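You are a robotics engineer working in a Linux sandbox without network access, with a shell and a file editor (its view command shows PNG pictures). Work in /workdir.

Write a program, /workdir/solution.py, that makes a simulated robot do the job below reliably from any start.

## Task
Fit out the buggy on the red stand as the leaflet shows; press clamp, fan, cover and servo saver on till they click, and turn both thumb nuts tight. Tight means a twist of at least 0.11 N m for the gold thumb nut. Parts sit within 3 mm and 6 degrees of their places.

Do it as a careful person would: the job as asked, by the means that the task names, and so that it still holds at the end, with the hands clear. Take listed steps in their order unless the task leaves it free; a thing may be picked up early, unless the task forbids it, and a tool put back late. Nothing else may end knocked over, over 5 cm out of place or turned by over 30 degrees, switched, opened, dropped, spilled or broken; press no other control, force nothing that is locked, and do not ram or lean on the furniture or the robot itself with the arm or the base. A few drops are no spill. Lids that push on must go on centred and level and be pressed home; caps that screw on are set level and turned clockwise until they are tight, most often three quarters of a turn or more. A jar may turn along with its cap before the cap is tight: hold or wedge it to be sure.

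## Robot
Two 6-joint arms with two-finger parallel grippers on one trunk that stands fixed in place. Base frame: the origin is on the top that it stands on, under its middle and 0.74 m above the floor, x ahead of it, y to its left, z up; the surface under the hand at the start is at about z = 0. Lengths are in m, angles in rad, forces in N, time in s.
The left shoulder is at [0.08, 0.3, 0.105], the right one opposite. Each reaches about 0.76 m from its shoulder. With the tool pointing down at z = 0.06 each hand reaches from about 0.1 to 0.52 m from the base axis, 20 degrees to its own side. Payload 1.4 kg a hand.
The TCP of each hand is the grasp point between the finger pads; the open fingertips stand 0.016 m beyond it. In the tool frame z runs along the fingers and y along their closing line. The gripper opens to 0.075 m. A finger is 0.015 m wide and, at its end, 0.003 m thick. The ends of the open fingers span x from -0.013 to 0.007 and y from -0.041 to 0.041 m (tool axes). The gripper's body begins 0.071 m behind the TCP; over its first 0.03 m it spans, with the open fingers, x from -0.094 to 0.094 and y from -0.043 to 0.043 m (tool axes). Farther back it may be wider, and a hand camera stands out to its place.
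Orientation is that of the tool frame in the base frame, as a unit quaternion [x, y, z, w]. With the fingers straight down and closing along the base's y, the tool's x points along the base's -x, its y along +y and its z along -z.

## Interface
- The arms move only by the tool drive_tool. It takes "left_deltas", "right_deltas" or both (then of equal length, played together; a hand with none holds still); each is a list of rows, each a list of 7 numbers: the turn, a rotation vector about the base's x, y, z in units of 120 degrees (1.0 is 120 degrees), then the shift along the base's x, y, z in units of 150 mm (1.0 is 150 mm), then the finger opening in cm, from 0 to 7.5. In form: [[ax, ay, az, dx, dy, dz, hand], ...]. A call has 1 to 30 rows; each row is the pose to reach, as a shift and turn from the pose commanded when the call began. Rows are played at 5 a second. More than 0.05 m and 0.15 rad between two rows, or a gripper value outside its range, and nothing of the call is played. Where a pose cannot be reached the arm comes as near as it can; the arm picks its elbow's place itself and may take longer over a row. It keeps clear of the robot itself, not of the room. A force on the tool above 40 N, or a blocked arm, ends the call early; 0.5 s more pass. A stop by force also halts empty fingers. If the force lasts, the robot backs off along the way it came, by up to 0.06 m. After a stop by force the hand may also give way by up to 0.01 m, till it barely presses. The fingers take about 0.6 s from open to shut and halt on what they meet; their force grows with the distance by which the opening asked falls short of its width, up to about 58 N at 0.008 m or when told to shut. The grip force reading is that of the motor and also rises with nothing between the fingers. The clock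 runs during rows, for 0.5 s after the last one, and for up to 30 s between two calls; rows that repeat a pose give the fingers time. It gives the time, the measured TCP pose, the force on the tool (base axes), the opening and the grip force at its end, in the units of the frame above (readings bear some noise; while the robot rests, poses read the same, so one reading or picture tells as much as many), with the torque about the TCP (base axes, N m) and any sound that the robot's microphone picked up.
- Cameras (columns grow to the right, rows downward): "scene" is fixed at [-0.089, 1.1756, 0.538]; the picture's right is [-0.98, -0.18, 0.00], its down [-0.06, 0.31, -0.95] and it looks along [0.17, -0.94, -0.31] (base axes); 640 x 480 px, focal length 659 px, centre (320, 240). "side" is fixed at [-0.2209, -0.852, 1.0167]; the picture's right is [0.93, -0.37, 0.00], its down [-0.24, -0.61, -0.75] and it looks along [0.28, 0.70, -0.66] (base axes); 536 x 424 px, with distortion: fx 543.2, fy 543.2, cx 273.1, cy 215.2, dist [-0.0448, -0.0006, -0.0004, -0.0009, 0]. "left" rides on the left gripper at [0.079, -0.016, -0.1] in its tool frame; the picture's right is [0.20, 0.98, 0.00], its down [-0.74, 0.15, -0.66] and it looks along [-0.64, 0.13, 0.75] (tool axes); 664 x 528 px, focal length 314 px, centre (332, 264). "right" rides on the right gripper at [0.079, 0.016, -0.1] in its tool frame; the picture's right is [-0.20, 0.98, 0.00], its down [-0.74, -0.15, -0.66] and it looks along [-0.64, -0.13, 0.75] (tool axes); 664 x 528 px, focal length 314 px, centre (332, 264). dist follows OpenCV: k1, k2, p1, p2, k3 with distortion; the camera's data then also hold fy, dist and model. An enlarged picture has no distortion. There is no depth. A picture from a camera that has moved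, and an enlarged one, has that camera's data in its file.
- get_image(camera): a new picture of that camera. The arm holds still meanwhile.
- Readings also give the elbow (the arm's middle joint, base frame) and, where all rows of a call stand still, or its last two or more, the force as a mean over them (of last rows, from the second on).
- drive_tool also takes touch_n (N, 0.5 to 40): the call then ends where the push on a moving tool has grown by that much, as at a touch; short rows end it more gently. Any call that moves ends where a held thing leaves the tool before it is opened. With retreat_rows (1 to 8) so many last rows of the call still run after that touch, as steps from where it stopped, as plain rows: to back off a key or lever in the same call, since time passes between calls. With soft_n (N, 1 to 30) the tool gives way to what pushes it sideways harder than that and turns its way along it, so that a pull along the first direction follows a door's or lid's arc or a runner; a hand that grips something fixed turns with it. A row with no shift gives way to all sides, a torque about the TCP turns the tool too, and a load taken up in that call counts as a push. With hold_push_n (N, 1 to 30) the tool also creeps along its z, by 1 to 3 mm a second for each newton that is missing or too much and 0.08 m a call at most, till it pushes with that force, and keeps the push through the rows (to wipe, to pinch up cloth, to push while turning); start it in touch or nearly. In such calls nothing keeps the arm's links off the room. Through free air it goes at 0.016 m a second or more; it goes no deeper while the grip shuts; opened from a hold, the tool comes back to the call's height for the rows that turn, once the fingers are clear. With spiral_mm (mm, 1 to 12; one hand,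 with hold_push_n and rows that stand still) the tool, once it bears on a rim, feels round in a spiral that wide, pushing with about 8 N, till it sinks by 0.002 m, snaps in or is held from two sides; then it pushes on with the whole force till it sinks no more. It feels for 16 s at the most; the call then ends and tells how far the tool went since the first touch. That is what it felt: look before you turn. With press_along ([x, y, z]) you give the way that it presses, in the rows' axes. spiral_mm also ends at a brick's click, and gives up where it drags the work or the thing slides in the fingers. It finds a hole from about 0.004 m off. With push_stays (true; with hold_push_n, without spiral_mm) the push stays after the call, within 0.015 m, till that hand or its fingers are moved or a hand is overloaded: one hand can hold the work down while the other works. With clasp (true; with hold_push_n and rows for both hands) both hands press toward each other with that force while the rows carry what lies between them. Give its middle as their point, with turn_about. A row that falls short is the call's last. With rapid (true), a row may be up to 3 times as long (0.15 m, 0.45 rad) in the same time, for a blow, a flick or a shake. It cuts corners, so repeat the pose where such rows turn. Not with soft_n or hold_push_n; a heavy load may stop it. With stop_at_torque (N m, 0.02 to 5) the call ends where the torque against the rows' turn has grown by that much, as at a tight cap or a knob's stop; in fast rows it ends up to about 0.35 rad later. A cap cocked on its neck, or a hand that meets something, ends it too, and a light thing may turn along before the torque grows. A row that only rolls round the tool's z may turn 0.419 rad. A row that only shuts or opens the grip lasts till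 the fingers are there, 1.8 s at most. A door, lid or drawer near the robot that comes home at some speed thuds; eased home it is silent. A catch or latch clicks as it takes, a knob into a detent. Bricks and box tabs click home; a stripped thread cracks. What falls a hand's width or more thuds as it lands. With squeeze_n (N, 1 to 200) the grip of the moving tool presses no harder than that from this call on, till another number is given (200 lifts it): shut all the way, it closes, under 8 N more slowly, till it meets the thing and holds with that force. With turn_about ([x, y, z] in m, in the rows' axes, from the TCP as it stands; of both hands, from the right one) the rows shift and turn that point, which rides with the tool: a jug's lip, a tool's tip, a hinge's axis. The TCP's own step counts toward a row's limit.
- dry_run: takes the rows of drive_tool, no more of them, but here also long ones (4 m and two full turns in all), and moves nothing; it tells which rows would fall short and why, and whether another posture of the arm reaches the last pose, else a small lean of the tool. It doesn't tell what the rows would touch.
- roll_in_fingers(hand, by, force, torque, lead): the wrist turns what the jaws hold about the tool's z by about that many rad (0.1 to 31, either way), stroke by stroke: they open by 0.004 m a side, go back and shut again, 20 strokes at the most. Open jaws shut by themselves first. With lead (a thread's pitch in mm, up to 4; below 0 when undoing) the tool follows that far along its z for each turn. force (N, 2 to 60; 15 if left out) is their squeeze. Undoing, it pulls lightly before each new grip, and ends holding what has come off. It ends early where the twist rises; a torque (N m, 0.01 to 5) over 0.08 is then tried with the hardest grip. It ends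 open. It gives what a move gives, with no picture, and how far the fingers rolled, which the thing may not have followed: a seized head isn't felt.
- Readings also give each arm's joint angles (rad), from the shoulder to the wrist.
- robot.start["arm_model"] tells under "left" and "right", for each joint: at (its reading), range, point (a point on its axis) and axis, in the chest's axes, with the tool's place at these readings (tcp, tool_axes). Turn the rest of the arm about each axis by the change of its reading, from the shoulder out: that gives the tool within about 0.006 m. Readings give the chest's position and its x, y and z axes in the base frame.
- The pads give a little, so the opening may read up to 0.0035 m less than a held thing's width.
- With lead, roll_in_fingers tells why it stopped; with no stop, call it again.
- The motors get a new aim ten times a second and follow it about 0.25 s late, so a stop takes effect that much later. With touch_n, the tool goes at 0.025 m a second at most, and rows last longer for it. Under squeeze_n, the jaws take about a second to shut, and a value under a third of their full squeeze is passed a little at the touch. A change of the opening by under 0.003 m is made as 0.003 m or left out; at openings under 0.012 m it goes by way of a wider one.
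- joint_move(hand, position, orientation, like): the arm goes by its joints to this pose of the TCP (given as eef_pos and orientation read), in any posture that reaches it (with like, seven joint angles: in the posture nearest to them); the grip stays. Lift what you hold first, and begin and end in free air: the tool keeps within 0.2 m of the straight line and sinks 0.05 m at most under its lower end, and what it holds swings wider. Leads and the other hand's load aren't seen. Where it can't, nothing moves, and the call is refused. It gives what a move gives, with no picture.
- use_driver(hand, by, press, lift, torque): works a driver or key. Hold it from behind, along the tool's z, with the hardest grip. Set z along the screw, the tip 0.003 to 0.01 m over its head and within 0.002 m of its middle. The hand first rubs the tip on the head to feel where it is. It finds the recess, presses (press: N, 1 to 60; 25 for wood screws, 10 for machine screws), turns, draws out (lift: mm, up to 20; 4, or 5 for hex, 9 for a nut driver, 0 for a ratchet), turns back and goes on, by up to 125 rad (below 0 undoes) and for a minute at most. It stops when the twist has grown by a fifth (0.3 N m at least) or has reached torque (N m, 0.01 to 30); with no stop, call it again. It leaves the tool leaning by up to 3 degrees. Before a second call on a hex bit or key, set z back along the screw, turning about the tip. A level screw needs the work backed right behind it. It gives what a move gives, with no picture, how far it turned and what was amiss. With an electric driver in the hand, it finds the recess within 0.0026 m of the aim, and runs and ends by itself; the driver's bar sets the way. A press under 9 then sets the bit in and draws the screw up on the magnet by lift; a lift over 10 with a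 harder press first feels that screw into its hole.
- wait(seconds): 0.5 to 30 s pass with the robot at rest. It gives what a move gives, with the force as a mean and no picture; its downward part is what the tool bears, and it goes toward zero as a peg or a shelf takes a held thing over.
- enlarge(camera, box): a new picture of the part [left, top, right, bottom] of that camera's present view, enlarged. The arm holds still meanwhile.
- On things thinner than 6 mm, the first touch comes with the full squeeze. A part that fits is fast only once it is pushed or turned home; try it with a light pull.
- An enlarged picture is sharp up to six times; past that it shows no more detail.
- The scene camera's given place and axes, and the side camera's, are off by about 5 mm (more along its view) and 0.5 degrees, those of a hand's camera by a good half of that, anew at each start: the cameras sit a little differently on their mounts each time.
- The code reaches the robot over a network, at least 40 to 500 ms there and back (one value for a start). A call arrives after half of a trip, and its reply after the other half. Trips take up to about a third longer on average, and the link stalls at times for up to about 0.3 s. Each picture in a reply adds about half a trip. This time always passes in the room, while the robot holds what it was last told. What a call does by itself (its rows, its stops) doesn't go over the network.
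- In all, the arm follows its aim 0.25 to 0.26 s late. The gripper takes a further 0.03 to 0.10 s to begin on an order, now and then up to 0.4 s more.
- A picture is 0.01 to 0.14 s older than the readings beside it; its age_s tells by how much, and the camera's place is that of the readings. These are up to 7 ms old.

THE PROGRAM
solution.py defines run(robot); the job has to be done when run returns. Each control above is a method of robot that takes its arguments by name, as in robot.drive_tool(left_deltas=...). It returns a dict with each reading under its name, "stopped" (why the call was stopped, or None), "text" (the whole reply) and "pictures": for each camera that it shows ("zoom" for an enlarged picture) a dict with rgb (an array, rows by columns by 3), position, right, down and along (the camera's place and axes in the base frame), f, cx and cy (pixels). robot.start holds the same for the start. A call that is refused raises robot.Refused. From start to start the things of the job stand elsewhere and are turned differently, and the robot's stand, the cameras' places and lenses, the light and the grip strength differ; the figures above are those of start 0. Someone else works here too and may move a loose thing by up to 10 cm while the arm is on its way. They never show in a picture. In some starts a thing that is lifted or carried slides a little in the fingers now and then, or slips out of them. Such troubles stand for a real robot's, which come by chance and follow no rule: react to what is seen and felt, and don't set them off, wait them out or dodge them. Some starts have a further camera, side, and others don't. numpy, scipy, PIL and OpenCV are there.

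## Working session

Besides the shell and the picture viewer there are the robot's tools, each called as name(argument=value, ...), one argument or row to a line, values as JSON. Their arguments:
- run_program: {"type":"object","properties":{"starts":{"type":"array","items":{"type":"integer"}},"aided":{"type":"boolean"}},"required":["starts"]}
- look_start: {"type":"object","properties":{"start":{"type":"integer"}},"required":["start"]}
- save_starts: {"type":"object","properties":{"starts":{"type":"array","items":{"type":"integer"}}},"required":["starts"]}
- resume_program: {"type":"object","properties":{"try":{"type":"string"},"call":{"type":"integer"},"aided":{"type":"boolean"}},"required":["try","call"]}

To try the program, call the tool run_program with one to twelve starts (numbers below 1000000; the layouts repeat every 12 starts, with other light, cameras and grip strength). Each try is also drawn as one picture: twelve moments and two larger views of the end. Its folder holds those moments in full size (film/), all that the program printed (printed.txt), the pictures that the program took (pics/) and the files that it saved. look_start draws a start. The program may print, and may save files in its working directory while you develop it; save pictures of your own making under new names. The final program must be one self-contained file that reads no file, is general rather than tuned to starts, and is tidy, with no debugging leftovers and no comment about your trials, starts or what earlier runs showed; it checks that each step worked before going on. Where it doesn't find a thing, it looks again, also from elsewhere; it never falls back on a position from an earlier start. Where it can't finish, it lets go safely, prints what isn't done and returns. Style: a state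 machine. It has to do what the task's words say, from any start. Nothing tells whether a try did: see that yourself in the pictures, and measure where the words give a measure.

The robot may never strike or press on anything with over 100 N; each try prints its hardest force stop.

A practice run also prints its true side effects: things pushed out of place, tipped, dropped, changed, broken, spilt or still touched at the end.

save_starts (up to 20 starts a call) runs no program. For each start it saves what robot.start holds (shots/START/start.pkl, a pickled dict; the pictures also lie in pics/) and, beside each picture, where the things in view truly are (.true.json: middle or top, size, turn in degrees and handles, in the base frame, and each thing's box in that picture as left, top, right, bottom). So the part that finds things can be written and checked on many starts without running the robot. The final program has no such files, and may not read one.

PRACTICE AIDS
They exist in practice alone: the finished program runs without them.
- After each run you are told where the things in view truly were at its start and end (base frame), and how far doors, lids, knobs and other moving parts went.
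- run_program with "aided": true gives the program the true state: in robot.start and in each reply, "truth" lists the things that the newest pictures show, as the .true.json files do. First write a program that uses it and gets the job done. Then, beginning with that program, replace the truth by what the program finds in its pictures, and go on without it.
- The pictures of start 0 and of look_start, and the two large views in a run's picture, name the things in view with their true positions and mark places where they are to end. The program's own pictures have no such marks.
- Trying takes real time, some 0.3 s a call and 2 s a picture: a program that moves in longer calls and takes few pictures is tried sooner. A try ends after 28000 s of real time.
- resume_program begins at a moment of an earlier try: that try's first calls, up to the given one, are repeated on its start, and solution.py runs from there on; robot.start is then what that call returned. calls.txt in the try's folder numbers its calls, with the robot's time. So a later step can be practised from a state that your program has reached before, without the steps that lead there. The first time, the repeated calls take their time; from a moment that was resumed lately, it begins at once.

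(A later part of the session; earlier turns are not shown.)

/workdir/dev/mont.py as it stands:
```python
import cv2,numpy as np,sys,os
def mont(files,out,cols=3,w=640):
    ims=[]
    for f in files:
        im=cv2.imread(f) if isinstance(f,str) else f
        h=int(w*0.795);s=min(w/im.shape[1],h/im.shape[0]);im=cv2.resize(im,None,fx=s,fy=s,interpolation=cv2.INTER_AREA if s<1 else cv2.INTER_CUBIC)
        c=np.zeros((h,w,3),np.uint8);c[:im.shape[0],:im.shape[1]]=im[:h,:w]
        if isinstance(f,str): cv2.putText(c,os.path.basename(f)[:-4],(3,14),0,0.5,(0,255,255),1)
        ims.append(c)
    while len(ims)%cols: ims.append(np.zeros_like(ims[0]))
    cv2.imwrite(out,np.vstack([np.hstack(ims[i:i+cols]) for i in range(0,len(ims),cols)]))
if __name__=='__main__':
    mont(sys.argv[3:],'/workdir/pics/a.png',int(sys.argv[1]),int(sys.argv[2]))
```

```bash
cd /workdir && cat src/s9_handling.py
```

```text
from s8_sighting import *  # DEV
from devtruth import versus, nut_truth  # DEV

# ----------------------------------------------------------------------------------------------------------------------
# Handwork
# ----------------------------------------------------------------------------------------------------------------------
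NUT_TWIST = 0.13     # N m; the stop goes by what the twist has beyond the joints' friction
NUT_SQUEEZE = 40     # N; with this grip the fingers slip on the knurl before the thread can strip


class Lost(Trouble):
    """A part is not where it was believed to be."""


class Shoved(Trouble):
    """The buggy is not where it was believed to be."""


class Hand:
    """What an arm does with parts."""

    def __init__(self, bench, arm):
        self.bench, self.arm = bench, arm

    @property
    def where(self):
        """The pose of the part in the hand."""
        return self.arm.tool() @ self.arm.held

    def go(self, tool, gap=None):
        self.bench.travel(self.arm, self.arm.solve(tool)[0], gap)

    def carry(self, poses, step=0.012, force=None, point=None):
        """Leads the part through some poses; at the last one it bears with a force on a point given in its own frame."""
        point = apply(poses[-1], np.zeros(3) if point is None else point)
        self.arm.glide([where @ inv(self.arm.held) for where in poses], step, None, force, point)

    def hover(self, where, tolerance=0.0006):
        self.carry([where])
        self.arm.settle(where @ inv(self.arm.held), tolerance)

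    # Taking and leaving

    def look_again(self, part, where):
        """Has a last look at a part, and one more for as long as it is not quite where it was.

        The motor's flanks mirror the table, so less of its outline shows. A part that has just been confirmed from
        elsewhere may be hidden from here.
        """
        arm, part.where, confirmed, part.confirmed = self.arm, where, part.confirmed, False
        for _ in range(3):
            sight, before = arm.look([zoom_on(arm, corners_round(part.kind, part.where))]), part.middle
            fit = fit_lying(self.bench, sight, part)
            unclear = fit.score < (0.23 if part.kind is MOTOR else 0.3)
            if fit.points < 40 or unclear and confirmed:
                return
            if unclear:
                break
            part.where = sight.camera @ fit.where
            if part.middle[2] < 0.04 and turn_round(self.bench, sight, part, fit):
                raise Lost(f'the {part.kind.name} lies another way round')
            if norm((part.where - where)[:3, 3]) > 0.02:
                break
            if norm(part.middle - before) < 0.006:
                return
        raise Lost(f'the {part.kind.name} is not where it was')

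    def pinch(self, tool, kind):
        """Closes the fingers at a pose; gives how far they are off it."""
        arm = self.arm
        arm.glide([tool], 0.003)
        arm.settle(tool, 0.001, 2)
        miss = (inv(tool) @ arm.tool())[:3, 3]
        if norm(miss) > 0.005:
            note('miss', miss * 1000, arm.reading('force'))  # DEV
            raise Trouble(f'the fingers do not get round the {kind.name}')
        arm.set_grip(0)
        note('grip', miss * 1000, arm.gap * 1000, arm.reading('gripper_force'), arm.reading('force'))  # DEV
        return miss

    def grab(self, part, hold):
        """Takes hold of a part. Where the fingers catch the strap's plate instead of its rib, it lies higher than it seemed."""
        arm, kind = self.arm, part.kind
        self.go(shifted(hold.tool, hold.open_way[-1]), hold.gap)
        self.look_again(part, hold.where)
        versus(part, part.where)  # DEV
        tool = part.where @ hold.grasp
        near = shifted(tool, unit(hold.open_way[0]) * min(0.01, norm(hold.open_way[0])))
        arm.glide([shifted(tool, offset) for offset in hold.open_way[::-1]] + [near])
        arm.settle(near, 0.001, 2)
        miss = self.pinch(tool, kind)
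        for rise in (0.005, 0.01):
            if kind is STRAP and arm.gap > 0.017:
                arm.set_grip(hold.gap)
                miss = self.pinch(shifted(tool, Z * rise), kind)
        if not self.grips(hold):
            self.leave(hold.gap, hold.open_way)
            raise Lost(f'the fingers did not close on the {kind.name} as they should')
        arm.load, arm.held = part, shifted(inv(hold.grasp), -miss * (1, 0, 1))

    def lift(self, hold):
        """Takes the part into free air, bit by bit. One that catches on something is put back."""
        arm, kind = self.arm, self.arm.load.kind
        way = pose(p=np.vstack([0 * Z, along(hold.loaded_way, 0.025)])) @ arm.tool()
        for count, tool in enumerate(way[1:]):
            arm.glide([tool], 0.008)
            note('lifted', self.arm.gap * 1000, self.arm.reading('force'), (self.arm.tool() - tool)[:3, 3] * 1000)  # DEV
            if norm((tool - arm.tool())[:3, 3] * (1, 1, 0.65)) > 0.01:
                arm.failures.append(way[0])
                arm.glide(list(way[count::-1]), 0.008)
                arm.load.where = resting(kind, self.where)
                self.leave(hold.gap, hold.open_way)
                raise Lost(f'the {kind.name} catches on something')
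        if kind in (PACK, STRAP):
            self.check_load()

    def grips(self, hold):
        return abs(self.arm.gap + 0.0007 - hold.width) < 0.003

    def check_load(self, sight=None):
        """Finds how the part sits in the fingers; tells whether it could be made out."""
        arm = self.arm
        if arm.gap < 0.003:
            raise Lost(f'the {arm.load.kind.name} has left the fingers')
        fit = fit_load(self.bench, sight or arm.look([zoom_on(arm, corners_round(arm.load.kind, self.where))]))
        if fit.score > 0.4:
            arm.held = arm.mount @ fit.where
        return fit.score > 0.5

    def has_slid(self, hold):
        slip = self.arm.held @ hold.grasp
        return norm(apply(slip, TIP) - TIP) > 0.007 or norm(turn_of(slip[:3, :3])) > 10 * DEG

    def hardships(self, poses, hold):
        """How hard it is to have the part in these poses, as it now sits in the fingers."""
        return hold_costs(self.bench.space(self.arm), poses @ inv(self.arm.held), hold.width)[0]

    def check_hold(self, hold, wary, sight=None):
        """Makes sure that the part sits in the fingers as planned or, if not wary, at least so that the hand has room."""
        seen, slid = self.check_load(sight), self.has_slid(hold)
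        if (slid or not seen) if wary else slid and np.isinf(self.hardships(hold.tool @ inv(hold.grasp), hold)):
            raise Trouble(f'the {self.arm.load.kind.name} does not sit well in the fingers')

    def leave(self, gap, way):
        """Opens the fingers and draws the hand back."""
        arm = self.arm
        arm.load = None
        arm.glide([arm.tool()])
        arm.set_grip(gap)
        tool = arm.tool()
        arm.glide([shifted(tool, offset) for offset in way], 0.008)

    def back_off(self):
        """Draws the hand, and what it holds, into free air."""
        arm, space = self.arm, self.bench.space(self.arm)
        if space.all(arm.q[None])[0] < 0.008:
            tool, load = arm.tool(), apply(arm.held, skin(arm.load.kind)) if arm.load else finger_cloud(arm.gap, FINGER_EDGES)
            way = way_out(space, tool, arm.gap, load)[1] or [unit(Z - tool[:3, 2]) * 0.03]
            arm.glide([shifted(tool, offset) for offset in way], 0.006)

    def let_go(self, gap):
        self.arm.load = None
        self.arm.set_grip(max(self.arm.gap, gap))
        self.back_off()

    def land(self, where, beyond=0.004):
        """Lowers the part to a pose and some way beyond; tells how far above that pose it comes to rest."""
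        self.hover(shifted(where, Z * 0.003))
        self.carry([shifted(where, -Z * beyond)], 0.0015)
        return (self.where - where)[2, 3]

    def put_down(self, hold):
        """Lays the part on the table. One that has slid in the fingers is levelled only as far as the hand has room for that."""
        part, shares = self.arm.load, np.linspace(0, 1, 5)
        self.go(shifted(hold.tool, hold.loaded_way[-1]))
        self.check_load()
        poses = between(hold.where, hold.tool @ self.arm.held, shares)
        poses = shifted(poses, -Z * apply(poses, part.kind.shape.corners)[..., 2].min(-1, keepdims=True))
        costs = np.max([self.hardships(shifted(poses, offset), hold) for offset in [0 * Z, *hold.loaded_way]], 0)
        where = poses[np.argmin(np.minimum(costs, 30 - 10 * shares) + 5 * shares)]
        note('share', np.round(costs, 1))  # DEV
        self.carry([shifted(where, offset) for offset in hold.loaded_way[::-1]])
        if self.land(where) > 0.004:
            note('landed high', *self.off(where))  # DEV
            self.bench.table.bare &= ~self.bench.table.under(part.kind.shape, where, 0.015)
            raise Trouble(f'something lies under the {part.kind.name}')
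        part.where = resting(part.kind, self.where)
        note('put down', *self.off(where))  # DEV
        self.leave(hold.gap, hold.open_way)

    # Raking

    def rake(self, sweep):
        """Pushes a part along with the strap, bit by bit for as long as it yields, and comes back the same way."""
        arm, part = self.arm, sweep.pushed
        sight = arm.look([None, zoom_on(arm, corners_round(STRAP, self.where))])
        self.check_load(sight)
        if self.has_slid(sweep):
            raise Trouble('the strap has slid in the fingers')
        world = fit_buggy(self.bench, sight)
        start = sweep.where if world is None else world @ sweep.where
        way = [shifted(start, offset) for offset in sweep.loaded_way]
        self.carry(way[::-1], 0.008)
        self.hover(start, 0.001)
        for offset in along([sweep.shift], 0.025):
            self.carry([shifted(start, offset)], 0.006, unit(offset) * 0.5 * part.kind.weight, apply(inv(start), part.middle))
            note('raked', offset * 1000, *self.off(shifted(start, offset)))  # DEV
            if (shifted(start, offset) - self.where)[:3, 3] @ unit(offset) > 0.012:
                break
        part.where = shifted(part.where, unit(sweep.shift) * max((self.where - start)[:3, 3] @ unit(sweep.shift) - RAKE_GAP, 0))
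        self.carry([start, *way], 0.01)

    # Seating

    def sight_seat(self, hold):
        """Looks at the part in the hand and at its seat; gives the seat as the arm has it."""
        arm, kind, seat = self.arm, self.arm.load.kind, hold.where
        sight = arm.look([None, zoom_on(arm, np.vstack([corners_round(kind, where) for where in (seat, self.where)]))])
        self.check_hold(hold, False, sight)
        world = fit_buggy(self.bench, sight)
        if world is None:
            raise Shoved('the buggy is not where it was')
        arm.load.where = sight.tool @ arm.held
        versus(arm.load, arm.load.where)  # DEV
        for base in self.bench.parts:
            if base.kind.name == kind.base:
                fit = fit_part(self.bench, sight, base, [0.0005, 0.0005, 0.0003, 0.005, 0.005, 0.015])
                base.where = sight.camera @ fit.where if fit.score > 0.5 else base.where
                versus(base, base.where)  # DEV
                seat = base.where @ inv(base.seat) @ seat
        return world @ seat

    def approach(self, hold, wary):
        """Brings the part over its seat; gives the seat as the arm has it."""
        kind = self.arm.load.kind
        self.go(shifted(hold.tool, hold.loaded_way[-1]))
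        self.check_hold(hold, wary)
        self.carry([shifted(hold.where, offset) for offset in hold.loaded_way[:0:-1] + [Z * (kind.entry + 0.007)]])
        seat = self.sight_seat(hold)
        self.hover(shifted(seat, Z * (kind.entry + 0.004)), 0.001)
        return seat

    def seat(self, hold, wary):
        """Puts the part in its place and presses it on if it has to click; the fingers stay on it."""
        kind = self.arm.load.kind
        way_in = {MOTOR: self.lay_in, CLAMP: self.clip_on, SAVER: self.slip_on, STRAP: self.slip_on, NUT: self.slip_on}
        seat = self.approach(hold, wary)
        for _ in range(3):
            clicks = self.arm.link.clicks
            with contextlib.suppress(Stopped):
                if way_in.get(kind, self.slide_in)(seat) and (kind.button is None or self.press(clicks)):
                    return
            if self.arm.link.clicks > clicks and kind.button is not None or not self.comes_off():
                return
            self.carry([shifted(self.where, Z * 0.003), shifted(seat, Z * (kind.entry + 0.007))], 0.004)
            seat = self.sight_seat(hold)
        raise Trouble(f'the {kind.name} does not go into its place')

    def lay_in(self, seat):
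        """Lowers the motor behind its front plate, and then along that plate past the stop at its rear, rear end first."""
        ahead, seat = seat[:3, 0], seat @ pose(turn(-Y * DEG))
        self.hover(shifted(seat, Z * (MOTOR.entry + 0.003) - ahead * 0.0025), 0.001)
        self.carry([shifted(seat, Z * 0.014 - ahead * 0.0025)], 0.002)
        note('behind', *self.off(seat))  # DEV
        for height, down in ((0.014, 0), (MOTOR.drop, 1)):
            self.carry([shifted(seat, Z * height + ahead * 0.0015)], 0.0012, ahead * 1.4 - Z * down)
            note('along', *self.off(seat))  # DEV
        self.carry([shifted(seat, Z * MOTOR.drop + ahead * 0.0007)], 0.0012)
        note('laid', *self.off(seat))  # DEV
        return (self.where - seat)[2, 3] < MOTOR.drop + 0.0026

    def clip_on(self, seat):
        height = self.land(shifted(seat, Z * CLAMP.rim), 0.006)
        note('laid', *self.off(seat))  # DEV
        return height < 0.006

    def slip_on(self, seat):
        """Taps the part on its studs, each time where its holes are the most likely to meet them, till it sinks.

        The first tap is meant to miss. It tells how high the studs are, and so how far the camera was out along its view;
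        if it ends low, it may have met a hole, and one to the other side tells. Where the part sinks only a little, it is on
        the edge of a hole, and the next taps stay close by. Where it does not follow the aim, something holds it.
        """
        kind, tool = self.arm.load.kind, self.arm.tool()
        guesses = self.bench.random.standard_t(5, (700, 3)) * (0.0013, 0.0013, 0.004 * (kind is STRAP))
        chances, bias = np.ones(len(guesses)), np.zeros(3)

        def nearness(aim):
            return np.exp(-(norm((guesses - aim) * (1, 1, 0.08 * (kind is STRAP))) / 0.0011) ** 2)

        view, neighbours = (inv(seat) @ tool @ self.arm.mount)[:3, 3], nearness(guesses[:, None])
        aside = np.r_[unit(inv(seat)[:2, :3] @ tool[:3, 1]) * 0.0038, 0]
        tried, rise = self.tap(seat, aside)
        top = max(rise, self.tap(seat, -aside)[1]) if rise < -0.0017 else rise
        height = np.clip(top, -0.0035, 0.0035)
        seat = seat @ flat(*(tried[:2] if top > rise + 0.002 else 0.6 * height * view[:2] / view[2]), height)
        for _ in range(18):
            if norm(bias[:2]) > 0.005:
                break
            aim = guesses[(neighbours @ chances).argmax()] - bias
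            tried, rise = self.tap(seat, aim)
            if rise > -0.0009:
                seat = shifted(seat, Z * 0.5 * rise)
                chances *= 1 - 0.75 * nearness(tried)
            elif self.sink(seat, max(kind.rim - 0.005, 0)) < 0.7 * kind.rim:
                return kind is not STRAP or self.sink(seat, 0) < 0.003
            else:
                chances *= 0.2 + nearness(tried) ** 0.4 * (1 - 0.7 * nearness(tried) ** 3)
            bias += 0.35 * (tried - aim - bias)
        return False

    def tap(self, seat, aim):
        """Sets the part on its studs at an (x, y, yaw); gives the one at which it rests, and how far above their tops."""
        rim = self.arm.load.kind.rim
        top = seat @ flat(*aim[:2], rim, aim[2])
        above = shifted(top, Z * 0.003)
        self.carry([shifted(self.where, Z * max(0, (above - self.where)[2, 3])), above, top], 0.0015)
        note('tap', aim * 1000)  # DEV
        height = self.sink(seat, rim - 0.001)
        here = inv(seat) @ self.where
        return np.r_[here[:2, 3], yaw_of(here)], height - rim

    def sink(self, seat, height):
        """Pushes the part straight down toward a height over its seat; gives the height that it gets to."""
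        here = inv(seat) @ self.where
        self.carry([seat @ flat(*here[:2, 3], height, yaw_of(here))] * 2, 0.002, -Z * 3.5)
        note('   sink', height * 1000, *self.off(seat))  # DEV
        return (self.where - seat)[2, 3]

    def off(self, seat):  # DEV
        return np.r_[(self.where - seat)[:3, 3] * 1000, turn_of((self.where @ inv(seat))[:3, :3]) / DEG], self.arm.reading('force')  # DEV

    def slide_in(self, seat):
        """Sets the part on the rim of its tray, dips one corner into it, slides that home and brings the rest down."""
        kind = self.arm.load.kind
        way = np.r_[np.sign(inv(seat)[:2, :3] @ self.arm.tool()[:3, 0] + 0.01 * np.array([1, -1])) * (kind.corner != 0), 0]
        low = np.r_[kind.corner, 0] * way
        onward, push = seat[:3, :3] @ way, 1.8 + 0.4 * kind.weight
        start = shifted(seat, Z * kind.rim - onward * (0.0024 + 0.0002 * kind.weight))
        rim = self.land(start)
        note('rim', *self.off(seat))  # DEV
        angles = 0.0015 / np.clip(np.abs(kind.corner), 0.0143, 0.0344) * np.sign(low[:2])
        dip = pose(turn([-angles[1], angles[0], 0]))
        self.carry([shifted(start, Z * rim) @ dip], 0.003, -Z * 3, low)
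        note('dip', *self.off(seat))  # DEV
        home = shifted(seat, onward * 0.0007 + Z * rim)
        self.carry([shifted(home, Z * kind.rim) @ dip], 0.001, onward * push - Z * 2, low)
        note('slid', *self.off(seat))  # DEV
        self.carry([shifted(home, Z * (kind.rim - 0.002)), home], 0.002, onward * push - Z * 4)
        note('level', *self.off(seat))  # DEV
        self.carry([shifted(seat, Z * rim)], 0.001, -Z * 4)
        note('down', *self.off(seat))  # DEV
        return kind.button is not None or (self.where - seat)[2, 3] - rim < 0.4 * kind.rim

    def press(self, clicks):
        """Pushes the part straight down, harder and harder; tells whether it has clicked."""
        where, button, link = self.where, self.arm.load.kind.button, self.arm.link
        for force in range(9, 50, 6):
            if link.clicks > clicks or self.arm.reading('force')[2] > 28:
                break
            self.carry([where] * 2, 0.001, -Z * force, button * (1, 1, 0))
            note('press', force, *self.off(where))  # DEV
        self.carry([where] * 2, 0.001)
        return link.clicks > clicks

    def comes_off(self):
        """Tries the part with a pull that is too light to lift the buggy."""
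        where = self.where
        self.carry([shifted(where, Z * 0.007)], 0.002)
        note('pull', *self.off(where))  # DEV
        if (self.where - where)[2, 3] > 0.0025:
            return True
        self.carry([where], 0.002)
        return False

    # Tightening

    def sight_nut(self, nut, arc):
        """Looks at a nut on its stud; gives the run of tool poses round it as the arm has it."""
        sight, seat = self.arm.look([None, FAR_HALF]), nut.where
        world = fit_buggy(self.bench, sight)
        nut.where = shifted(seat, Z * NUT.drop)
        fit = fit_part(self.bench, sight, nut, [0.005, 0.005, 0.002, 0.02, 0.02, 0.1], 0.08)
        nut.where = seat
        if fit.score > 0.65 and fit.points > 40:
            arc = shifted(arc, (sight.camera @ fit.where - seat)[:3, 3] * (1, 1, 0) * (1 if world is None else 0.6))
        return arc if world is None else world @ arc

    def tighten(self, nut, arc):
        """Turns a nut stroke by stroke, till the twist has ended two strokes on end."""
        arm, stops = self.arm, 0
        self.go(shifted(arc[0], Z * 0.035), NUT_GAP)
        arc = self.sight_nut(nut, arc)
        arm.glide([shifted(arc[0], Z * 0.016)], 0.008)
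        arm.settle(shifted(arc[0], Z * 0.016), 0.001, 2)
        arm.glide([arc[0]], 0.004)
        for stroke in range(450 // len(arc)):
            arm.settle(arc[0], 0.001, 2)
            starting = stroke * len(arc) < 50
            arm.set_grip(0, 12 if starting else NUT_SQUEEZE)
            if abs(arm.gap - 0.019) > 0.003:
                raise Lost('the thumb nut is not on its stud')
            stops = stops + 1 if self.meets_twist(arc, 2 * starting) else 0
            reached = apart(arc, arm.tool())[1].argmin()
            note('stroke', stroke, stops, reached, arm.reading('wrist_torque'), nut_truth(arc))  # DEV
            arm.set_grip(NUT_GAP)
            if stops == 2:
                break
            arm.follow(arm.solve(arc[reached::-1])[0])
        arm.glide([shifted(arm.tool(), Z * 0.04)], 0.008)
        return stops == 2

    def meets_twist(self, arc, push):
        way = self.arm.solve(arc[1:])[0]
        try:
            self.arm.follow(way, push=self.arm.bearing(way[len(way) // 2], -Z * push), stop_at_torque=NUT_TWIST)
        except Stopped as stop:
            if 'torque' not in str(stop):
                raise
            return True
        return False
```

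```bash
cd /workdir && cat src/s6_arm.py; sed -n 298,342p src/s7_grasps.py
```

```text
from s5_planning import *  # DEV

# ----------------------------------------------------------------------------------------------------------------------
# An arm: its true kinematics, learnt from pictures of the buggy, its motion and its camera
# ----------------------------------------------------------------------------------------------------------------------
OPEN = 0.075
LINK_WEIGHTS = ((1, 12.2, (0, 0, 0.132)), (2, 8.3, (-0.054, 0, 0.122)), (3, 4.5, (0, 0, 0.055)), (4, 3.4, (0, 0, 0)),
                (5, 5.4, (0.005, 0, 0.07)))
JOINT_LAG = np.array([0.004, 0.014, 0.007, 0.007, 0.010, 0.005])
JOINT_STIFFNESS = np.array([80, 80, 80, 10, 10, 10])
JOINT_LEVERS = np.array([0.35, 0.35, 0.3, 0.25, 0.18, 0.06])
JOINT_PLAY = np.array([0.002, 0.002, 0.002, 0.003, 0.003, 0.004])
ERROR_SPREAD = np.r_[0.025, 0.025, 0.01, 0.006, 0.008, 0.02,        # the arm's foot: shift and turn
                     0.001, 0.012, 0.012, 0.06, 0.06, 0.06,         # the joints' zeros
                     0.001, 0.002, 0.003, 0.008, 0.008, 0.005,      # the joints' give, rad per N m
                     0.0015, 0.0015, 0.0015, 0.005, 0.005, 0.001]   # the hand on the wrist: shift and turn


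class Trouble(Exception):
    """A step did not go as it should."""


class Stopped(Trouble):
    """The robot has ended a move early."""


class Link:
    """The connection to the robot, with its latest readings."""

    def __init__(self, robot):
        self.robot, self.state, self.clicks, self.calls = robot, robot.start, 0, 0

    def tell(self, news):
        print(f'{self.state["clock"]:5.0f} s: {news}')

    def call(self, name, **arguments):
        self.calls += 1
        try:
            reply = getattr(self.robot, name)(**arguments)
        except self.robot.Refused as refusal:
            raise Trouble(f'{name} was refused: {refusal}') from None
        self.clicks += any(sound in str(reply.get('heard')) for sound in ('click', 'snap'))
        if 'left_eef_pos' in reply:
            self.state = reply
        return reply


def camera_of(picture):
    return pose(squared_up(np.array([picture[k] for k in ('right', 'down', 'along')]).T), picture['position'])


def gravity_torques(frames):
    moment, weight, torques = 0, 0, []
    for k, mass, centre in reversed(LINK_WEIGHTS):
        moment, weight = moment + mass * apply(frames[k], centre), weight + mass
        lever, axis = moment - weight * frames[k][..., :3, 3], frames[k][..., :3, JOINT_AXES[k]]
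        torques.append(lever[..., 0] * axis[..., 1] - lever[..., 1] * axis[..., 0])
    return np.stack([0 * torques[0]] + torques[::-1], -1)


class Sight:
    """Pictures taken from one posture, and where the camera then stood."""

    def __init__(self, arm, views, q):
        self.arm, self.views, self.q, self.gap = arm, views, q, arm.gap
        self.camera = arm.tool(q) @ arm.mount

    @property
    def tool(self):
        return self.camera @ inv(self.arm.mount)

    @property
    def hand(self):
        return hand_shape(round(self.gap / MM)), inv(self.arm.mount)

    def seen(self, things):
        """(shape, pose) pairs as the camera has them, and the hand."""
        return [(shape, inv(self.camera) @ where) for shape, where in things] + [self.hand]


class Arm:
    def __init__(self, link, hand):
        self.link, self.hand = link, hand
        self.stated_mount = inv(forward(hand, self.q)) @ camera_of(link.state['pictures'][hand])
        self.commanded, self.grip, self.load, self.held = self.q, OPEN, None, None
        self.sag, self.push = np.zeros(6), np.zeros(6)
        self.unlearn()
        self.take_heart()

    def unlearn(self):
        self.origin, self.errors, self.mount = np.eye(4), np.zeros(len(ERROR_SPREAD)), camera_mount(self.hand)
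        self.covariance, self.fixes = np.diag(ERROR_SPREAD ** 2), []

    def take_heart(self):
        """Forgets the poses in which something has gone wrong, and keeps no farther off the robot's body than usual."""
        self.failures, self.shyness = [], 0.005

    def reading(self, name):
        return np.array(self.link.state[f'{self.hand}_{name}'], float)

    @property
    def q(self):
        """The joint readings, refined by the finer reading of the tool's place."""
        a, s = self.reading('joint angles'), -SIDE[self.hand]
        q = np.array([s * a[0], a[1], a[3], a[4], s * (a[5] - np.pi / 2), s * a[6]])
        slopes = jacobian(self.hand, q)[:3]
        miss = self.reading('eef_pos') - forward(self.hand, q)[:3, 3]
        return q + slopes.T @ np.linalg.solve(slopes @ slopes.T + 0.02 * np.eye(3), miss)

    @property
    def gap(self):
        return float(self.reading('opening'))

    @property
    def base(self):
        return self.origin @ nudge(self.errors[:6])

    # Kinematics

    def bend(self, q, errors):
        """How far the true joint angles lie from their readings."""
        return errors[6:12] + errors[12:18] * gravity_torques(link_frames(self.hand, q + errors[6:12]))

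    def frames(self, q, errors=None):
        errors = self.errors if errors is None else errors
        base = self.origin @ nudge(errors[:6])
        frames = [base @ frame for frame in link_frames(self.hand, q + self.bend(q, errors))]
        return frames[:-1] + [frames[-1] @ nudge(errors[18:])]

    def tool(self, q=None):
        return self.frames(self.q if q is None else q)[-1]

    def solve(self, tools):
        """The joint readings at which the tool truly has these poses, and their distance from the limits."""
        true, margin = inverse(self.hand, inv(self.base) @ tools @ inv(nudge(self.errors[18:])))
        q = true - self.errors[6:12]
        for _ in range(2):
            q = true - self.bend(q, self.errors)
        return q, np.minimum(margin, np.minimum(q - LOWER, UPPER - q).min(-1))

    def misses(self, q, world, errors):
        """By what step the world, seen at these poses in the camera, lies off where the arm has it."""
        return step_of(self.frames(q, errors)[-1] @ self.mount @ world)

    def slopes(self, q, world):
        here = self.misses(q, world, self.errors)
        steps = np.eye(len(self.errors)) * 1e-5
        return here, np.stack([(self.misses(q, world, self.errors + step) - here) / 1e-5 for step in steps], -1)

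    @staticmethod
    def scatter(slopes):
        """The covariance that the play in the joints leaves."""
        play = slopes[..., 6:12] * JOINT_PLAY
        return play @ np.swapaxes(play, -1, -2) + np.diag(np.square([0.0003] * 3 + [0.001] * 3))

    def doubt(self, sight):
        """The covariance of the world's pose in a sight."""
        slopes = self.slopes(sight.q, inv(sight.camera))[1]
        return slopes @ self.covariance @ slopes.T + self.scatter(slopes)

    def learn(self, q, world, information):
        """Adds one sighting of the world's pose and fits the arm's errors to all of them."""
        self.fixes.append((q, world, information))
        postures, seen, information = map(np.array, zip(*self.fixes))
        for _ in range(3):
            miss, slopes = self.slopes(postures, seen)
            weight = np.linalg.solve(np.eye(6) + information @ self.scatter(slopes), information)
            if len(self.fixes) > 4:
                weight /= 1 + np.einsum('ni,nij,nj->n', miss, weight, miss)[:, None, None] / 40
            weighted = np.swapaxes(slopes, 1, 2) @ weight
            self.covariance = np.linalg.inv((weighted @ slopes).sum(0) + np.diag(ERROR_SPREAD ** -2.0))
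            self.errors -= self.covariance @ (np.einsum('nij,nj->i', weighted, miss) + self.errors / ERROR_SPREAD ** 2)

    # Motion

    def rows(self, commands, grip=None, **options):
        """Plays joint commands, one to a row."""
        self.grip = self.grip if grip is None else grip
        commands = np.clip(commands, LOWER, UPPER)
        for first in range(0, len(commands), 30):
            start, tools = forward(self.hand, self.commanded), forward(self.hand, commands[first:first + 30])
            turns = turn_of(tools[:, :3, :3] @ start[:3, :3].T) / (120 * DEG)
            shifts = (tools[:, :3, 3] - start[:3, 3]) / 0.15
            rows = np.c_[turns, shifts, np.full(len(tools), np.clip(self.grip, 0, OPEN) * 100)]
            reply = self.link.call('drive_tool', **{f'{self.hand}_deltas': rows.tolist()}, **options)
            self.commanded = commands[first + len(tools) - 1]
            if reply['stopped'] or 'out of reach' in reply['text']:
                self.shyness += 0.004 * ("robot's body" in reply['text'])
                self.relax()
                raise Stopped(f'the {self.hand} arm stopped: {reply["stopped"] or "a pose was out of reach"}')

    def relax(self):
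        """Commands the posture that the arm is in, which takes all force off it."""
        self.commanded, self.push = self.q, np.zeros(6)
        tool = forward(self.hand, self.commanded)
        self.link.call('joint_move', hand=self.hand, position=tool[:3, 3].tolist(),
                       orientation=Rotation.from_matrix(tool[:3, :3]).as_quat().tolist(),
                       like=self.reading('joint angles').tolist())

    def play(self, commands, grip=None, **options):
        """Plays commands with as many rows between them as a row's limits ask for."""
        rows = [self.commanded]
        for q in np.clip(commands, LOWER, UPPER):
            for count in itertools.count(1):
                way = np.linspace(rows[-1], q, count + 1)
                tools = forward(self.hand, way)
                distance, angle = apart(tools[:-1], tools[1:])
                if distance.max() < 0.045 and angle.max() < 0.14:
                    break
            rows += list(way[1:])
        self.rows(rows[1:], grip, **options)

    def follow(self, way, grip=None, push=0, **options):
        """Moves through postures, leading each joint by as much as its friction makes it trail."""
        lead, commands = np.clip(self.commanded - self.q - self.offset(self.q) - self.push, -JOINT_LAG, JOINT_LAG), []
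        for a, b in zip([self.q, *way], way):
            lead = np.clip(lead + 4 * (b - a), -JOINT_LAG, JOINT_LAG)
            commands.append(b + 0.9 * lead + self.offset(b))
        pushes, self.push = np.linspace(self.push, push + np.zeros(6), len(way) + 1)[1:], push + np.zeros(6)
        self.play(commands + pushes, grip, **options)

    def glide(self, tools, step=0.012, grip=None, force=None, point=None):
        """Moves the tool on straight lines through some poses, by `step` a row, and builds up a force at a point."""
        way = []
        for a, b in zip([self.tool(), *tools], tools):
            distance, angle = apart(a, b)
            way += list(between(a, b, np.linspace(0, 1, int(max(distance, 0.15 * angle) / step) + 2)[1:]))
        way = self.solve(np.array(way))[0]
        self.follow(way, grip, 0 if force is None else self.bearing(way[-1], force, point))

    def settle(self, tool, tolerance, tries=3):
        """Works the joints through their friction till the tool has a pose; its height may be twice as far off.

        After so many tries it goes on only while the tool is far off.
        """
        goal = self.solve(tool)[0]
        for allowed in [tolerance] * tries + [tolerance + 0.0012] * 3:
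            q, here = self.q, self.tool()
            if norm((here - tool)[:3, 3] * (1, 1, 0.5)) < allowed and apart(here, tool)[1] < 15 * allowed:
                return
            sign, off = np.sign(goal - q), np.abs(goal - q) * JOINT_LEVERS > 0.0003
            first = np.where(off, q + self.offset(q) + 0.6 * sign * JOINT_LAG, self.commanded)
            last = np.where(off, goal + self.offset(q) + 0.85 * sign * JOINT_LAG, self.commanded)
            self.play(np.linspace(first, last, 3))
            moved = (self.q - q) * sign > 0.001
            self.sag = self.sag + off * np.where(moved, 0.4 * (goal - self.q), 0.0015 * sign)

    def bearing(self, q, force, point=None):
        """How far the joints' commands have to lie beyond a posture for the tool to bear on a point with a force."""
        lever = np.zeros(3) if point is None else point - self.tool(q)[:3, 3]
        return np.r_[force, np.cross(lever, force)] @ jacobian(self.hand, q + self.errors[6:12]) / JOINT_STIFFNESS

    def offset(self, q):
        """What is added to a command to bear the load, and for the sag that has been found in this posture."""
        return self.sag + (self.bearing(q, Z * self.load.kind.weight) if self.load else 0)

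    def set_grip(self, gap, squeeze=200):
        self.rows([self.commanded] * 2, gap, squeeze_n=squeeze)

    # Pictures

    def picture(self, box=None):
        if box is None:
            return self.link.call('get_image', camera=self.hand)['pictures'][self.hand]
        return self.link.call('enlarge', camera=self.hand, box=[float(v) for v in box])['pictures']['zoom']

    def look(self, boxes=(None,)):
        pictures = [self.picture(box) for box in boxes]
        q = inverse(self.hand, camera_of(pictures[0]) @ inv(self.stated_mount))[0]
        return Sight(self, [View(picture) for picture in pictures], q)


LENS = np.array([332, 264, 313.8])


def box_round(points, least=2.0, most=5.0):
    """The box of a hand camera's picture that shows points given in the camera's frame, enlarged within bounds."""
    pixels = points[:, :2] / np.maximum(points[:, 2:], 0.02) * LENS[2] + LENS[:2]
    low, high = pixels.min(0), pixels.max(0)
    half = LENS[:2] / np.clip((2 * LENS[:2] / (high - low + 1)).min(), least, most)
    middle = np.clip((low + high) / 2, half, 2 * LENS[:2] - half)
    return [*(middle - half), *(middle + half)]


def cameras_facing(target, distances, elevations, azimuths, pixel=(332, 115)):
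    """Camera poses, in every spin, that show the target at a given pixel."""
    distance, elevation, azimuth, spin = [
        a.ravel() for a in np.meshgrid(distances, elevations, azimuths, np.arange(24) * 15 * DEG)]
    ray = unit(np.r_[pixel - LENS[:2], LENS[2]])
    to_axis = turn(unit(np.cross(ray, Z)) * np.arccos(ray[2]))
    aim = rot(2, azimuth) @ rot(1, -np.pi / 2 - elevation)
    return pose(aim @ rot(2, spin) @ to_axis, target - distance[:, None] * aim[:, :, 2])
        self.space, self.kind, self.seated, self.holds = space, kind, seated, {}
        self.places = where @ kind.alike
        self.table = rough_costs(space, kind, self.places, seated)
        self.costs = self.table.min(0)

    def work_out(self, index, row):
        return Hold(self.space, self.kind, index, self.places[row], self.seated)

    def hold(self, index):
        """The cost of a grasp, and the grasp."""
        def exact(row):
            hold = self.work_out(index, row)
            return hold.cost, hold

        if index not in self.holds:
            self.holds[index] = cheapest(self.table[:, index], exact, 1)
        return self.holds[index]


NUT_GAP = 0.03


def turning_arc(space, seat):
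    """The longest free run of tool poses clockwise round a stud. The hand leans so that the wrist is over the stud."""
    r, space.gap = DOWN @ rot(1, -14 * DEG), NUT_GAP
    tools = seat @ flat(0, 0, 0.0055, -np.arange(96) * 7.5 * DEG) @ pose(r, -r @ TIP)
    q, margin = space.arm.solve(tools)
    free = (margin > 0.05) & (space.body(q) > 0.005) & (space.fingers(tools) > 0.002)
    runs = ndimage.label(free)[0]
    return tools[free & (runs == np.bincount(runs, free).argmax())]


# ----------------------------------------------------------------------------------------------------------------------
# Moves: straight to the goal, or by way of a free place on the table for another grasp or the other arm
# ----------------------------------------------------------------------------------------------------------------------
STAGING_COST, WORST_HOLD = 2.0, 6.0


def openness_costs(bench, points, without):
    """How hard it is to get at things that lie at these points of the table."""
    room = distance_to(bench.things(without), points[:, None] * (1, 1, 0) + Z * [[0.012], [0.045], [0.09]]).min(1)
    room = np.minimum(room, bench.table.depth_in(bench.table.bare, points) + 0.02)
    reach = np.array([norm((points - apply(arm.base, arm_base(hand)))[:, :2]) for hand, arm in bench.arms.items()])
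    far = (np.maximum(np.maximum(0.22 - reach, reach - 0.44), 0) / 0.05) ** 2
    return shortage(room - 0.012, 0.06) + far.min(0)
```

```bash
cd /workdir && sed -n '490,560p' runs/057_start182/calls.txt | cut -c1-150; ls runs/057_start182 runs/057_start182/film; cat dev/m.py; cat dev/ck.py
```

```text
490 1076.7 s drive_tool
491 1076.9 s get_image
492 1077.2 s enlarge
493 1101.4 s drive_tool
494 1101.6 s get_image
495 1101.9 s enlarge
496 1123.6 s drive_tool
497 1123.8 s get_image
498 1124.1 s enlarge
499 1140.7 s drive_tool
500 1140.9 s get_image
501 1141.2 s enlarge
502 1158.7 s drive_tool
503 1158.9 s get_image
504 1159.2 s enlarge
505 1175.3 s drive_tool
506 1175.5 s get_image
507 1175.8 s enlarge
508 1195.2 s drive_tool
509 1195.4 s get_image
510 1195.7 s enlarge
511 1213.0 s drive_tool
512 1213.2 s get_image
513 1213.5 s enlarge
514 1231.2 s drive_tool
515 1231.3 s get_image
516 1231.6 s enlarge
517 1255.3 s drive_tool
runs/057_start182:
calls.txt
film
film.png
pics
printed.txt
solution.py

runs/057_start182/film:
00_0s.png
01_46s.png
02_76s.png
03_124s.png
04_197s.png
05_260s.png
06_391s.png
07_495s.png
08_693s.png
09_958s.png
10_1071s.png
11_1255s.png
import sys,glob,cv2
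sys.path.insert(0,'/workdir/dev')
from mont import mont
n=int(sys.argv[1]);fs=sys.argv[2:];ims=[]
for f in fs:
    im=cv2.imread(f);cv2.putText(im,f.split('/')[-1][:24],(5,22),0,.7,(0,255,255),2);ims.append(im)
mont(ims,'/workdir/pics/a.png',n,min(664,1340//n))
"""offline loading of a checkpoint: ck('025/ck376') -> job-like object with a still link"""
from r import *
class Still:
    def __init__(s,state): s.state=state;s.clicks=s.calls=0
def ck(path):
    f=glob.glob('/workdir/runs/'+path.replace('/','*/')+'.pkl')[0];D=pickle.load(open(f,'rb'));n=int(path.split('ck')[-1])
    log=pickle.load(open(os.path.dirname(f)+'/log.pkl','rb'));job=Aided.__new__(Aided)
    if isinstance(D,Bench): job.bench=D
    else: job.__dict__.update(D[0] if isinstance(D[0],dict) else D[0].__dict__)
    for a in job.bench.arms.values(): a.link=Still(log[n-1]['r'])
    mend(job);return job
```

```bash
cd /workdir && cat src/s10_finder.py
```

```text
from s9_handling import *  # DEV
from devtruth import judge  # DEV

# ----------------------------------------------------------------------------------------------------------------------
# The table: how high unknown things may stand on it
# ----------------------------------------------------------------------------------------------------------------------
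CELL = 0.008


class Table:
    def __init__(self, base):
        """Till the table is seen, all ahead of the arms' feet counts as piled up, and more so towards the back."""
        grid = np.stack(np.meshgrid(np.arange(-0.16, 0.8, CELL), np.arange(-0.85, 0.9, CELL), 0, indexing='ij'), -1)[:, :, 0]
        ahead = grid[..., 0]
        self.base, self.corner, self.cells = base, grid[0, 0], apply(base, grid)
        self.heights = np.where(ahead > 0.14, np.clip(0.12 + 2.2 * (ahead - 0.47), 0.12, 0.5), 0)
        self.bare, self.beyond = np.zeros((2,) + ahead.shape, bool)
        self.shaves = np.zeros(ahead.shape, int)
        reach = np.min([norm((grid - arm_base(hand))[..., :2]) for hand in HANDS], 0)
        self.within_reach = self.cells[(ahead > -0.05) & (reach < 0.62)]

    def clutter(self):
        solid = np.where(self.heights < 0.025, ndimage.grey_opening(self.heights, (3, 3)), self.heights)
        return Relief(self.corner, CELL, solid), self.base

    def lower(self, cells, heights):
        self.heights[cells] = np.minimum(self.heights[cells], heights)
        vars(self).pop('clutter', None)

    def carve(self, record):
        """Nothing stands where the line of sight to bare wood passes."""
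        wood = cv2.erode(np.uint8(record.colours & colour_bit('wood') > 0), np.ones((5, 5)))
        _, labels, sizes, _ = cv2.connectedComponentsWithStats(wood)
        wood = (sizes[labels, cv2.CC_STAT_AREA] > 1200) & (labels > 0)
        seen, up = np.float32(apply(inv(record.camera), self.cells)), np.float32(record.camera[2, :3])
        self.bare |= record.pick(wood, record.project(seen), False)
        cells, levels = self.heights > 0, np.arange(0, record.camera[2, 3], CELL, dtype=np.float32)
        free = record.pick(wood, record.project(seen[cells, None] + levels[:, None] * up), False)
        self.lower(cells, np.where(free, levels, np.inf).min(1))

    def trim(self):
        """Nothing stands beyond the table's edges."""
        patches = ndimage.label(self.bare)[0]
        top = patches == np.bincount(patches[self.bare]).argmax()
        ends = [np.nonzero(top.sum(axis) > 5)[0][[0, -1]] for axis in (1, 0)]
        self.beyond[:] = True
        self.beyond[tuple(slice(first + 2, last - 1) for first, last in ends)] = False
        self.lower(self.beyond, 0)

    def lean_back(self):
        """The wall that seems to stand behind the buggy is the leaflet's easel, which leans back by 30 degrees."""
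        deep = ndimage.binary_opening(self.heights > 0.1, np.ones((10, 1)))
        fronts, columns = deep.argmax(0), np.arange(deep.shape[1])
        middle = (np.abs(self.cells[fronts, columns, 1]) < 0.13) & deep.any(0)
        if middle.sum() > 20:
            line = np.polyval(stats.siegelslopes(fronts[middle], columns[middle]), columns)
            runs = ndimage.label(ndimage.binary_closing(deep.any(0) & (fronts > line - 2.5), np.ones(8)))[0]
            depth = (np.arange(len(deep))[:, None] - line) * CELL
            easel = (runs == np.median(runs[middle])) & (runs > 0) & (depth > -2 * CELL)
            self.lower(easel, np.clip(0.02 + 1.8 * depth[easel], 0.015, 0.3))

    def shave(self, point):
        """Takes the clutter round a point to be a little smaller than it seems, as it always is by some unknown amount."""
        near = (norm((self.cells - point)[..., :2]) < 0.15) & (self.shaves < 2)
        self.shaves += near
        self.lower(near, ndimage.grey_erosion(self.heights, (3, 3))[near])

    def is_off(self, points):
        """Whether points lie beyond the table's edges."""
        index = (apply(inv(self.base), points) - self.corner)[..., :2] / CELL
        return ndimage.map_coordinates(np.uint8(self.beyond), np.moveaxis(index, -1, 0), order=0, mode='nearest') > 0

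    def backdrop(self, record):
        """Marks what shows beyond the table's edges, where no wood can be seen round a part."""
        pixels = np.stack(np.meshgrid(*[np.arange(0, size, 4) + 1.5 for size in record.size]), -1)
        rays = record.rays(pixels) @ record.camera[:3, :3].T
        off = self.is_off(record.camera[:3, 3] + rays * record.camera[2, 3] / np.maximum(-rays[..., 2:], 0.01))
        off = cv2.resize(np.uint8(off), record.size.tolist(), interpolation=cv2.INTER_NEAREST)
        record.colours = record.colours | off * (record.colours > 0) * np.int32(colour_bit('backdrop'))

    def under(self, shape, where, margin):
        """Marks the cells under a thing."""
        local = apply(inv(where), self.cells + Z * apply(where, shape.middle)[2])
        return norm(np.maximum(np.maximum(shape.low - local, local - shape.high), 0)) < margin

    def account_for(self, shape, where, margin):
        """A known thing is no clutter."""
        cells = self.under(shape, where, margin)
        self.bare |= cells
        self.lower(cells, 0)

    def depth_in(self, cells, points):
        """How far some marked cells reach round some points."""
        index = (apply(inv(self.base), points) - self.corner)[:, :2].T / CELL
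        return ndimage.map_coordinates(ndimage.distance_transform_edt(ndimage.binary_closing(cells)), index, order=1) * CELL


# ----------------------------------------------------------------------------------------------------------------------
# Finding the buggy and the parts
# ----------------------------------------------------------------------------------------------------------------------
SMALL_LENS = Lens(LENS[2] / 3, LENS[:2] / 3, np.int32(LENS[:2] / 1.5))
KIT_RANGE, PROOF = 0.46, 0.38


@functools.cache
def buggy_marks():
    """Points of each of the buggy's telling colours that show from above."""
    points, normals, colours = BUGGY.surface(10 * MM)
    eye, random = 10 * Z, np.random.default_rng(0)
    shown = (normals[:, 2] > 0.7) & (BUGGY.cast(eye, unit(points - eye).T)[0] * (norm(points - eye) - 0.001) < 1)
    return {name: np.float32(random.choice(points[shown & (colours == COLOUR_NAMES.index(name))], 30))
            for name in ('blue', 'stand', 'black', 'plate')}


def buggy_guess(record, cells, random):
    """The pose on the table at which a picture shows all the buggy's colours best, after its score."""
    gaps = {name: cv2.distanceTransform(np.uint8(record.colours & colour_bit(name) == 0), cv2.DIST_L2, 3).clip(0, 999)
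            for name in buggy_marks()}
    places = np.c_[random.choice(cells, 40000)[:, :2], random.uniform(0, 2 * np.pi, 40000)]
    for leeway in (0.05, 0.035, 0.02, 0.012, 0.012):
        local, scores = np.float32(inv(record.camera) @ flat(places[:, 0], places[:, 1], 0, places[:, 2])), 1
        for name, marks in buggy_marks().items():
            nearness = np.where(record.colours > 0, np.exp(-(gaps[name] / (leeway * record.f)) ** 2), 0.3)
            scores = scores * record.pick(nearness, record.project(apply(local, marks)), 0.3).mean(1)
        best = places[np.argsort(-scores)[:150]]
        places = (best[:, None] + random.normal(size=(150, 40, 3)) * leeway * np.array([0.25, 0.25, 2.5])).reshape(-1, 3)
    return scores.max(), flat(*best[0, :2], 0, best[0, 2])


def find_buggy(bench):
    """Looks down on one stretch of the table after another; gives an arm that has seen the buggy, and the buggy's pose."""
    stretches = (0.3, 0.15), (0.3, 0.35), (0.3, 0), (0.42, 0.2), (0.2, 0.5)
    for (ahead, aside), arm in itertools.product(stretches, bench.arms.values()):
        target = np.array([ahead, aside * SIDE[arm.hand], 0])
        patch = bench.table.within_reach[norm(bench.table.within_reach - target) < 0.2][::7]
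        _, able, q = best_view(bench, [arm], patch, np.ones(len(patch)), [0.34, 0.38], [60, 70, 80], 0.05)
        if able:
            bench.travel(arm, q, OPEN)
            sight = arm.look()
            record = Record(sight.views[0], sight.camera, bench.screens(sight.camera, sight.views[0], arm, sight.q))
            score, where = buggy_guess(record, bench.table.within_reach, bench.random)
            note('buggy guess', arm.hand, score, where[:2, 3] * 1000, yaw_of(where) / DEG)  # DEV
            if score > 0.14:
                return arm, where
    raise Trouble('the buggy is not to be seen')


def under_buggy(points):
    return (np.abs(points[..., :2]) < BUGGY.high[:2] + 0.02).all(-1)


@functools.cache
def patterns(kind, fallen):
    """One pattern for each way that a part can lie. Unless it has fallen it is upright; only the clamp may also be on its end."""
    rests = kind.rests if fallen else kind.rests[:1 + (kind is CLAMP)]
    return [Pattern(kind.shape, rest, kind.turns) for k, rest in enumerate(rests)
            if not ((rest @ kind.alike)[:, 2, :3] @ rests[:k, 2, :3].T > 0.99).any()]


def clearness(camera, lens, screened, points):
    """How well points show in a picture, from 0 to 1."""
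    seen = apply(inv(camera), points)
    steepness = (camera[2, 3] - points[:, 2]) / norm(seen)
    return (1 - lens.pick(screened, lens.project(seen), 1)) * np.clip(2.4 - 4 * norm(seen), 0, 1) * (0.6 + 0.4 * steepness)


def best_view(bench, arms, points, worth, distances, elevations, margin=0.03):
    """The arm and the posture from which the most of some points show, and the worth of those that do."""
    targets, choices = bench.random.choice(points, 200, p=worth / worth.sum()), [(0, 0, None, None)]
    for arm in arms:
        for q in free_views(bench, arm, targets, distances, elevations, margin, 60):
            camera = arm.tool(q) @ arm.mount
            gain = worth @ clearness(camera, SMALL_LENS, bench.screens(camera, SMALL_LENS, arm, q), points)
            choices.append((gain / (4 + joint_span(q - arm.q)), gain, arm, q))
    return max(choices, key=lambda choice: choice[0])[1:]


class Finder:
    """Looks over the table for the parts that are not accounted for."""

    def __init__(self, bench):
        self.bench, cells = bench, bench.table.within_reach
        self.cells = cells[(norm(cells) < KIT_RANGE) & (BUGGY.distance(cells.T) > 0.005)]
        self.fallen = set()
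        self.forget()

    def patterns(self, kind):
        return patterns(kind, kind in self.fallen)

    def forget(self, near=None):
        """Begins anew, as things have moved; they are looked for first near a given point."""
        self.records, self.inspected, self.looks = [], [], np.zeros(len(self.cells))
        self.interest = np.ones(len(self.cells))
        if near is not None:
            self.interest = 0.3 + 8 * np.exp(-(norm(self.cells - near * (1, 1, 0)) / 0.12) ** 2)

    def missing(self):
        return [kind for kind in KIT if sum(part.kind is kind for part in self.bench.parts) < len(kind.seats)]

    def record(self, sight, view):
        screened = self.bench.screens(sight.camera, view, sight.arm, sight.q)
        record = Record(view, sight.camera, cv2.dilate(screened, np.ones((5, 5))))
        self.bench.table.backdrop(record)
        return record

    def trim(self):
        self.bench.table.trim()
        self.bench.table.lean_back()
        on_table = ~self.bench.table.is_off(self.cells)
        self.cells, self.looks, self.interest = self.cells[on_table], self.looks[on_table], self.interest[on_table]
        for record in self.records:
            self.bench.table.backdrop(record)

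    def keep(self, sight):
        record = self.record(sight, sight.views[0])
        self.records.append(record)
        self.looks += clearness(record.camera, record, np.uint8(record.colours == 0), self.cells + Z * 0.006)
        self.bench.table.carve(record)

    def visit(self, arm, q, detail=None):
        self.bench.travel(arm, q, OPEN)
        sight = arm.look([None] if detail is None else [None, zoom_on(arm, detail)])
        fit_buggy(self.bench, sight)
        self.keep(sight)
        return sight

    def explore(self, least, enough=1.8):
        """Takes the view that shows the most of what has been seen the least; tells whether there was one worth taking."""
        worth = self.interest * np.maximum(1 - self.looks / enough, 0) ** 2
        worth *= np.where(under_buggy(self.cells), 5, 1)
        if not worth.any():
            return False
        gain, arm, q = best_view(self.bench, self.bench.arms.values(), self.cells[worth > 0] + Z * 0.006, worth[worth > 0],
                                 [0.2, 0.26, 0.33, 0.42], [15, 22, 30, 45, 60, 75, 88])
        note('explore', gain, worth.sum())  # DEV
        if gain > least:
            self.visit(arm, q)
        return gain > least

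    def has_room(self, kind, where):
        """Whether a part could lie there, for all that is known."""
        things, middle = self.bench.fixtures() + [part.thing for part in self.bench.parts], apply(where, kind.shape.middle)
        return (distance_to(things, apply(where, skin(kind)[::3])).min() > -0.004
                and all(norm((part.middle - middle) * (1, 1, 0.5)) > 0.014 for part in self.bench.parts))

    def was_bare(self, point):
        return self.bench.table.depth_in(self.bench.table.bare, point[None])[0] > CELL / 2

    def guesses(self):
        """Where the missing parts seem to lie, the clearest first: score, kind and pose."""
        taken = [part.thing for part in self.bench.parts] + self.bench.fixtures()
        cells = self.cells[distance_to(taken, self.cells + Z * 0.004) > 0.003]
        found = [(score, kind, where) for kind in self.missing() for pattern in self.patterns(kind)
                 for score, where in pattern.best(pattern.likely(cells, self.records), self.records, 5)]
        return sorted(found, key=lambda guess: -guess[0])

    def follow_up(self, least, tries, proof):
        """Has a close look at each guess that is clear enough, unless that spot has had its tries."""
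        before = list(self.inspected)
        for score, kind, where in self.guesses():
            middle = apply(where, kind.shape.middle)
            had, fresh = [sum(norm(middle - spot) < 0.015 for spot in spots) for spots in (before, self.inspected[len(before):])]
            if score > least and kind in self.missing() and had < tries and not fresh and self.has_room(kind, where):
                self.inspected.append(middle)
                note('guess', kind.name, score, middle[:2] * 1000)  # DEV
                self.inspect(kind, where, proof)

    def inspect(self, kind, where, proof=PROOF):
        """Looks closely at a spot where a part may lie, and adds what lies there to the bench if that is clear enough.

        Less than the full proof will do only under the buggy, where a part never shows as a whole.
        """
        points = apply(where, skin(kind))[::5]
        distances = np.array([0.15, 0.19, 0.24]) + kind.shape.radius / 2
        _, arm, q = best_view(self.bench, self.bench.arms.values(), points, np.ones(len(points)), distances, [15, 25, 35, 50, 65])
        if arm:
            score, part = self.identify(self.visit(arm, q, corners_round(kind, where, 0.025)), Part(kind, where))
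            note('identified', score, part and part.kind.name)  # DEV
            if part and score > (proof if under_buggy(part.middle) else PROOF):
                self.bench.parts.append(part)
                self.bench.table.account_for(*part.thing, 0.012 + 0.5 * part.kind.shape.high[2])

    def identify(self, sight, guess):
        """The missing part that a close view shows best near a guess, after its score.

        A part can hardly have tumbled to a spot that has never been seen bare; something else has always stood there.
        """
        records = [self.record(sight, sight.views[-1])]
        fallen = guess.kind in self.fallen
        near = self.cells[norm(self.cells - guess.middle * (1, 1, 0)) < 0.012 + guess.kind.shape.radius / 6 + 0.02 * fallen]
        found = sorted([(score, kind, where) for kind in self.missing() for pattern in self.patterns(kind)
                        for score, where in pattern.best(near, records, 1) if self.has_room(kind, where)], key=lambda f: -f[0])
        found = [f for f in found[:14 if fallen else 6] if f[0] > max(0.2, 0.7 * found[0][0])]
        pattern = max(self.patterns(guess.kind), key=lambda pattern: pattern.rest[2, :3] @ guess.where[2, :3])
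        place = np.r_[guess.middle[:2], yaw_of(guess.where @ inv(pattern.rest))]
        best = 0, None, None
        for score, kind, where in found + [(pattern.scores(place[None], records)[0], guess.kind, guess.where)]:
            part = Part(kind, where)
            if np.sqrt(score) > best[0]:
                fit = fit_part(self.bench, sight, part, [0.004, 0.004, 0.001, 0.006, 0.006, 0.15], 0.015)
                part.where = resting(kind, sight.camera @ fit.where)
                judge(part, score, fit)  # DEV
                shown = min(1, fit.points / np.clip(5000 * kind.shape.radius, 60, 250))
                proof = np.sqrt(score) * fit.score * shown
                if kind in self.fallen and where[2, 2] < 0.9:
                    proof *= 0.92 if under_buggy(part.middle) or self.was_bare(part.middle) else 0.6
                best = max(best, (proof, part, fit), key=lambda choice: choice[0])
        if best[0] > 0.18:
            turn_round(self.bench, sight, *best[1:])
        return best[:2]
```

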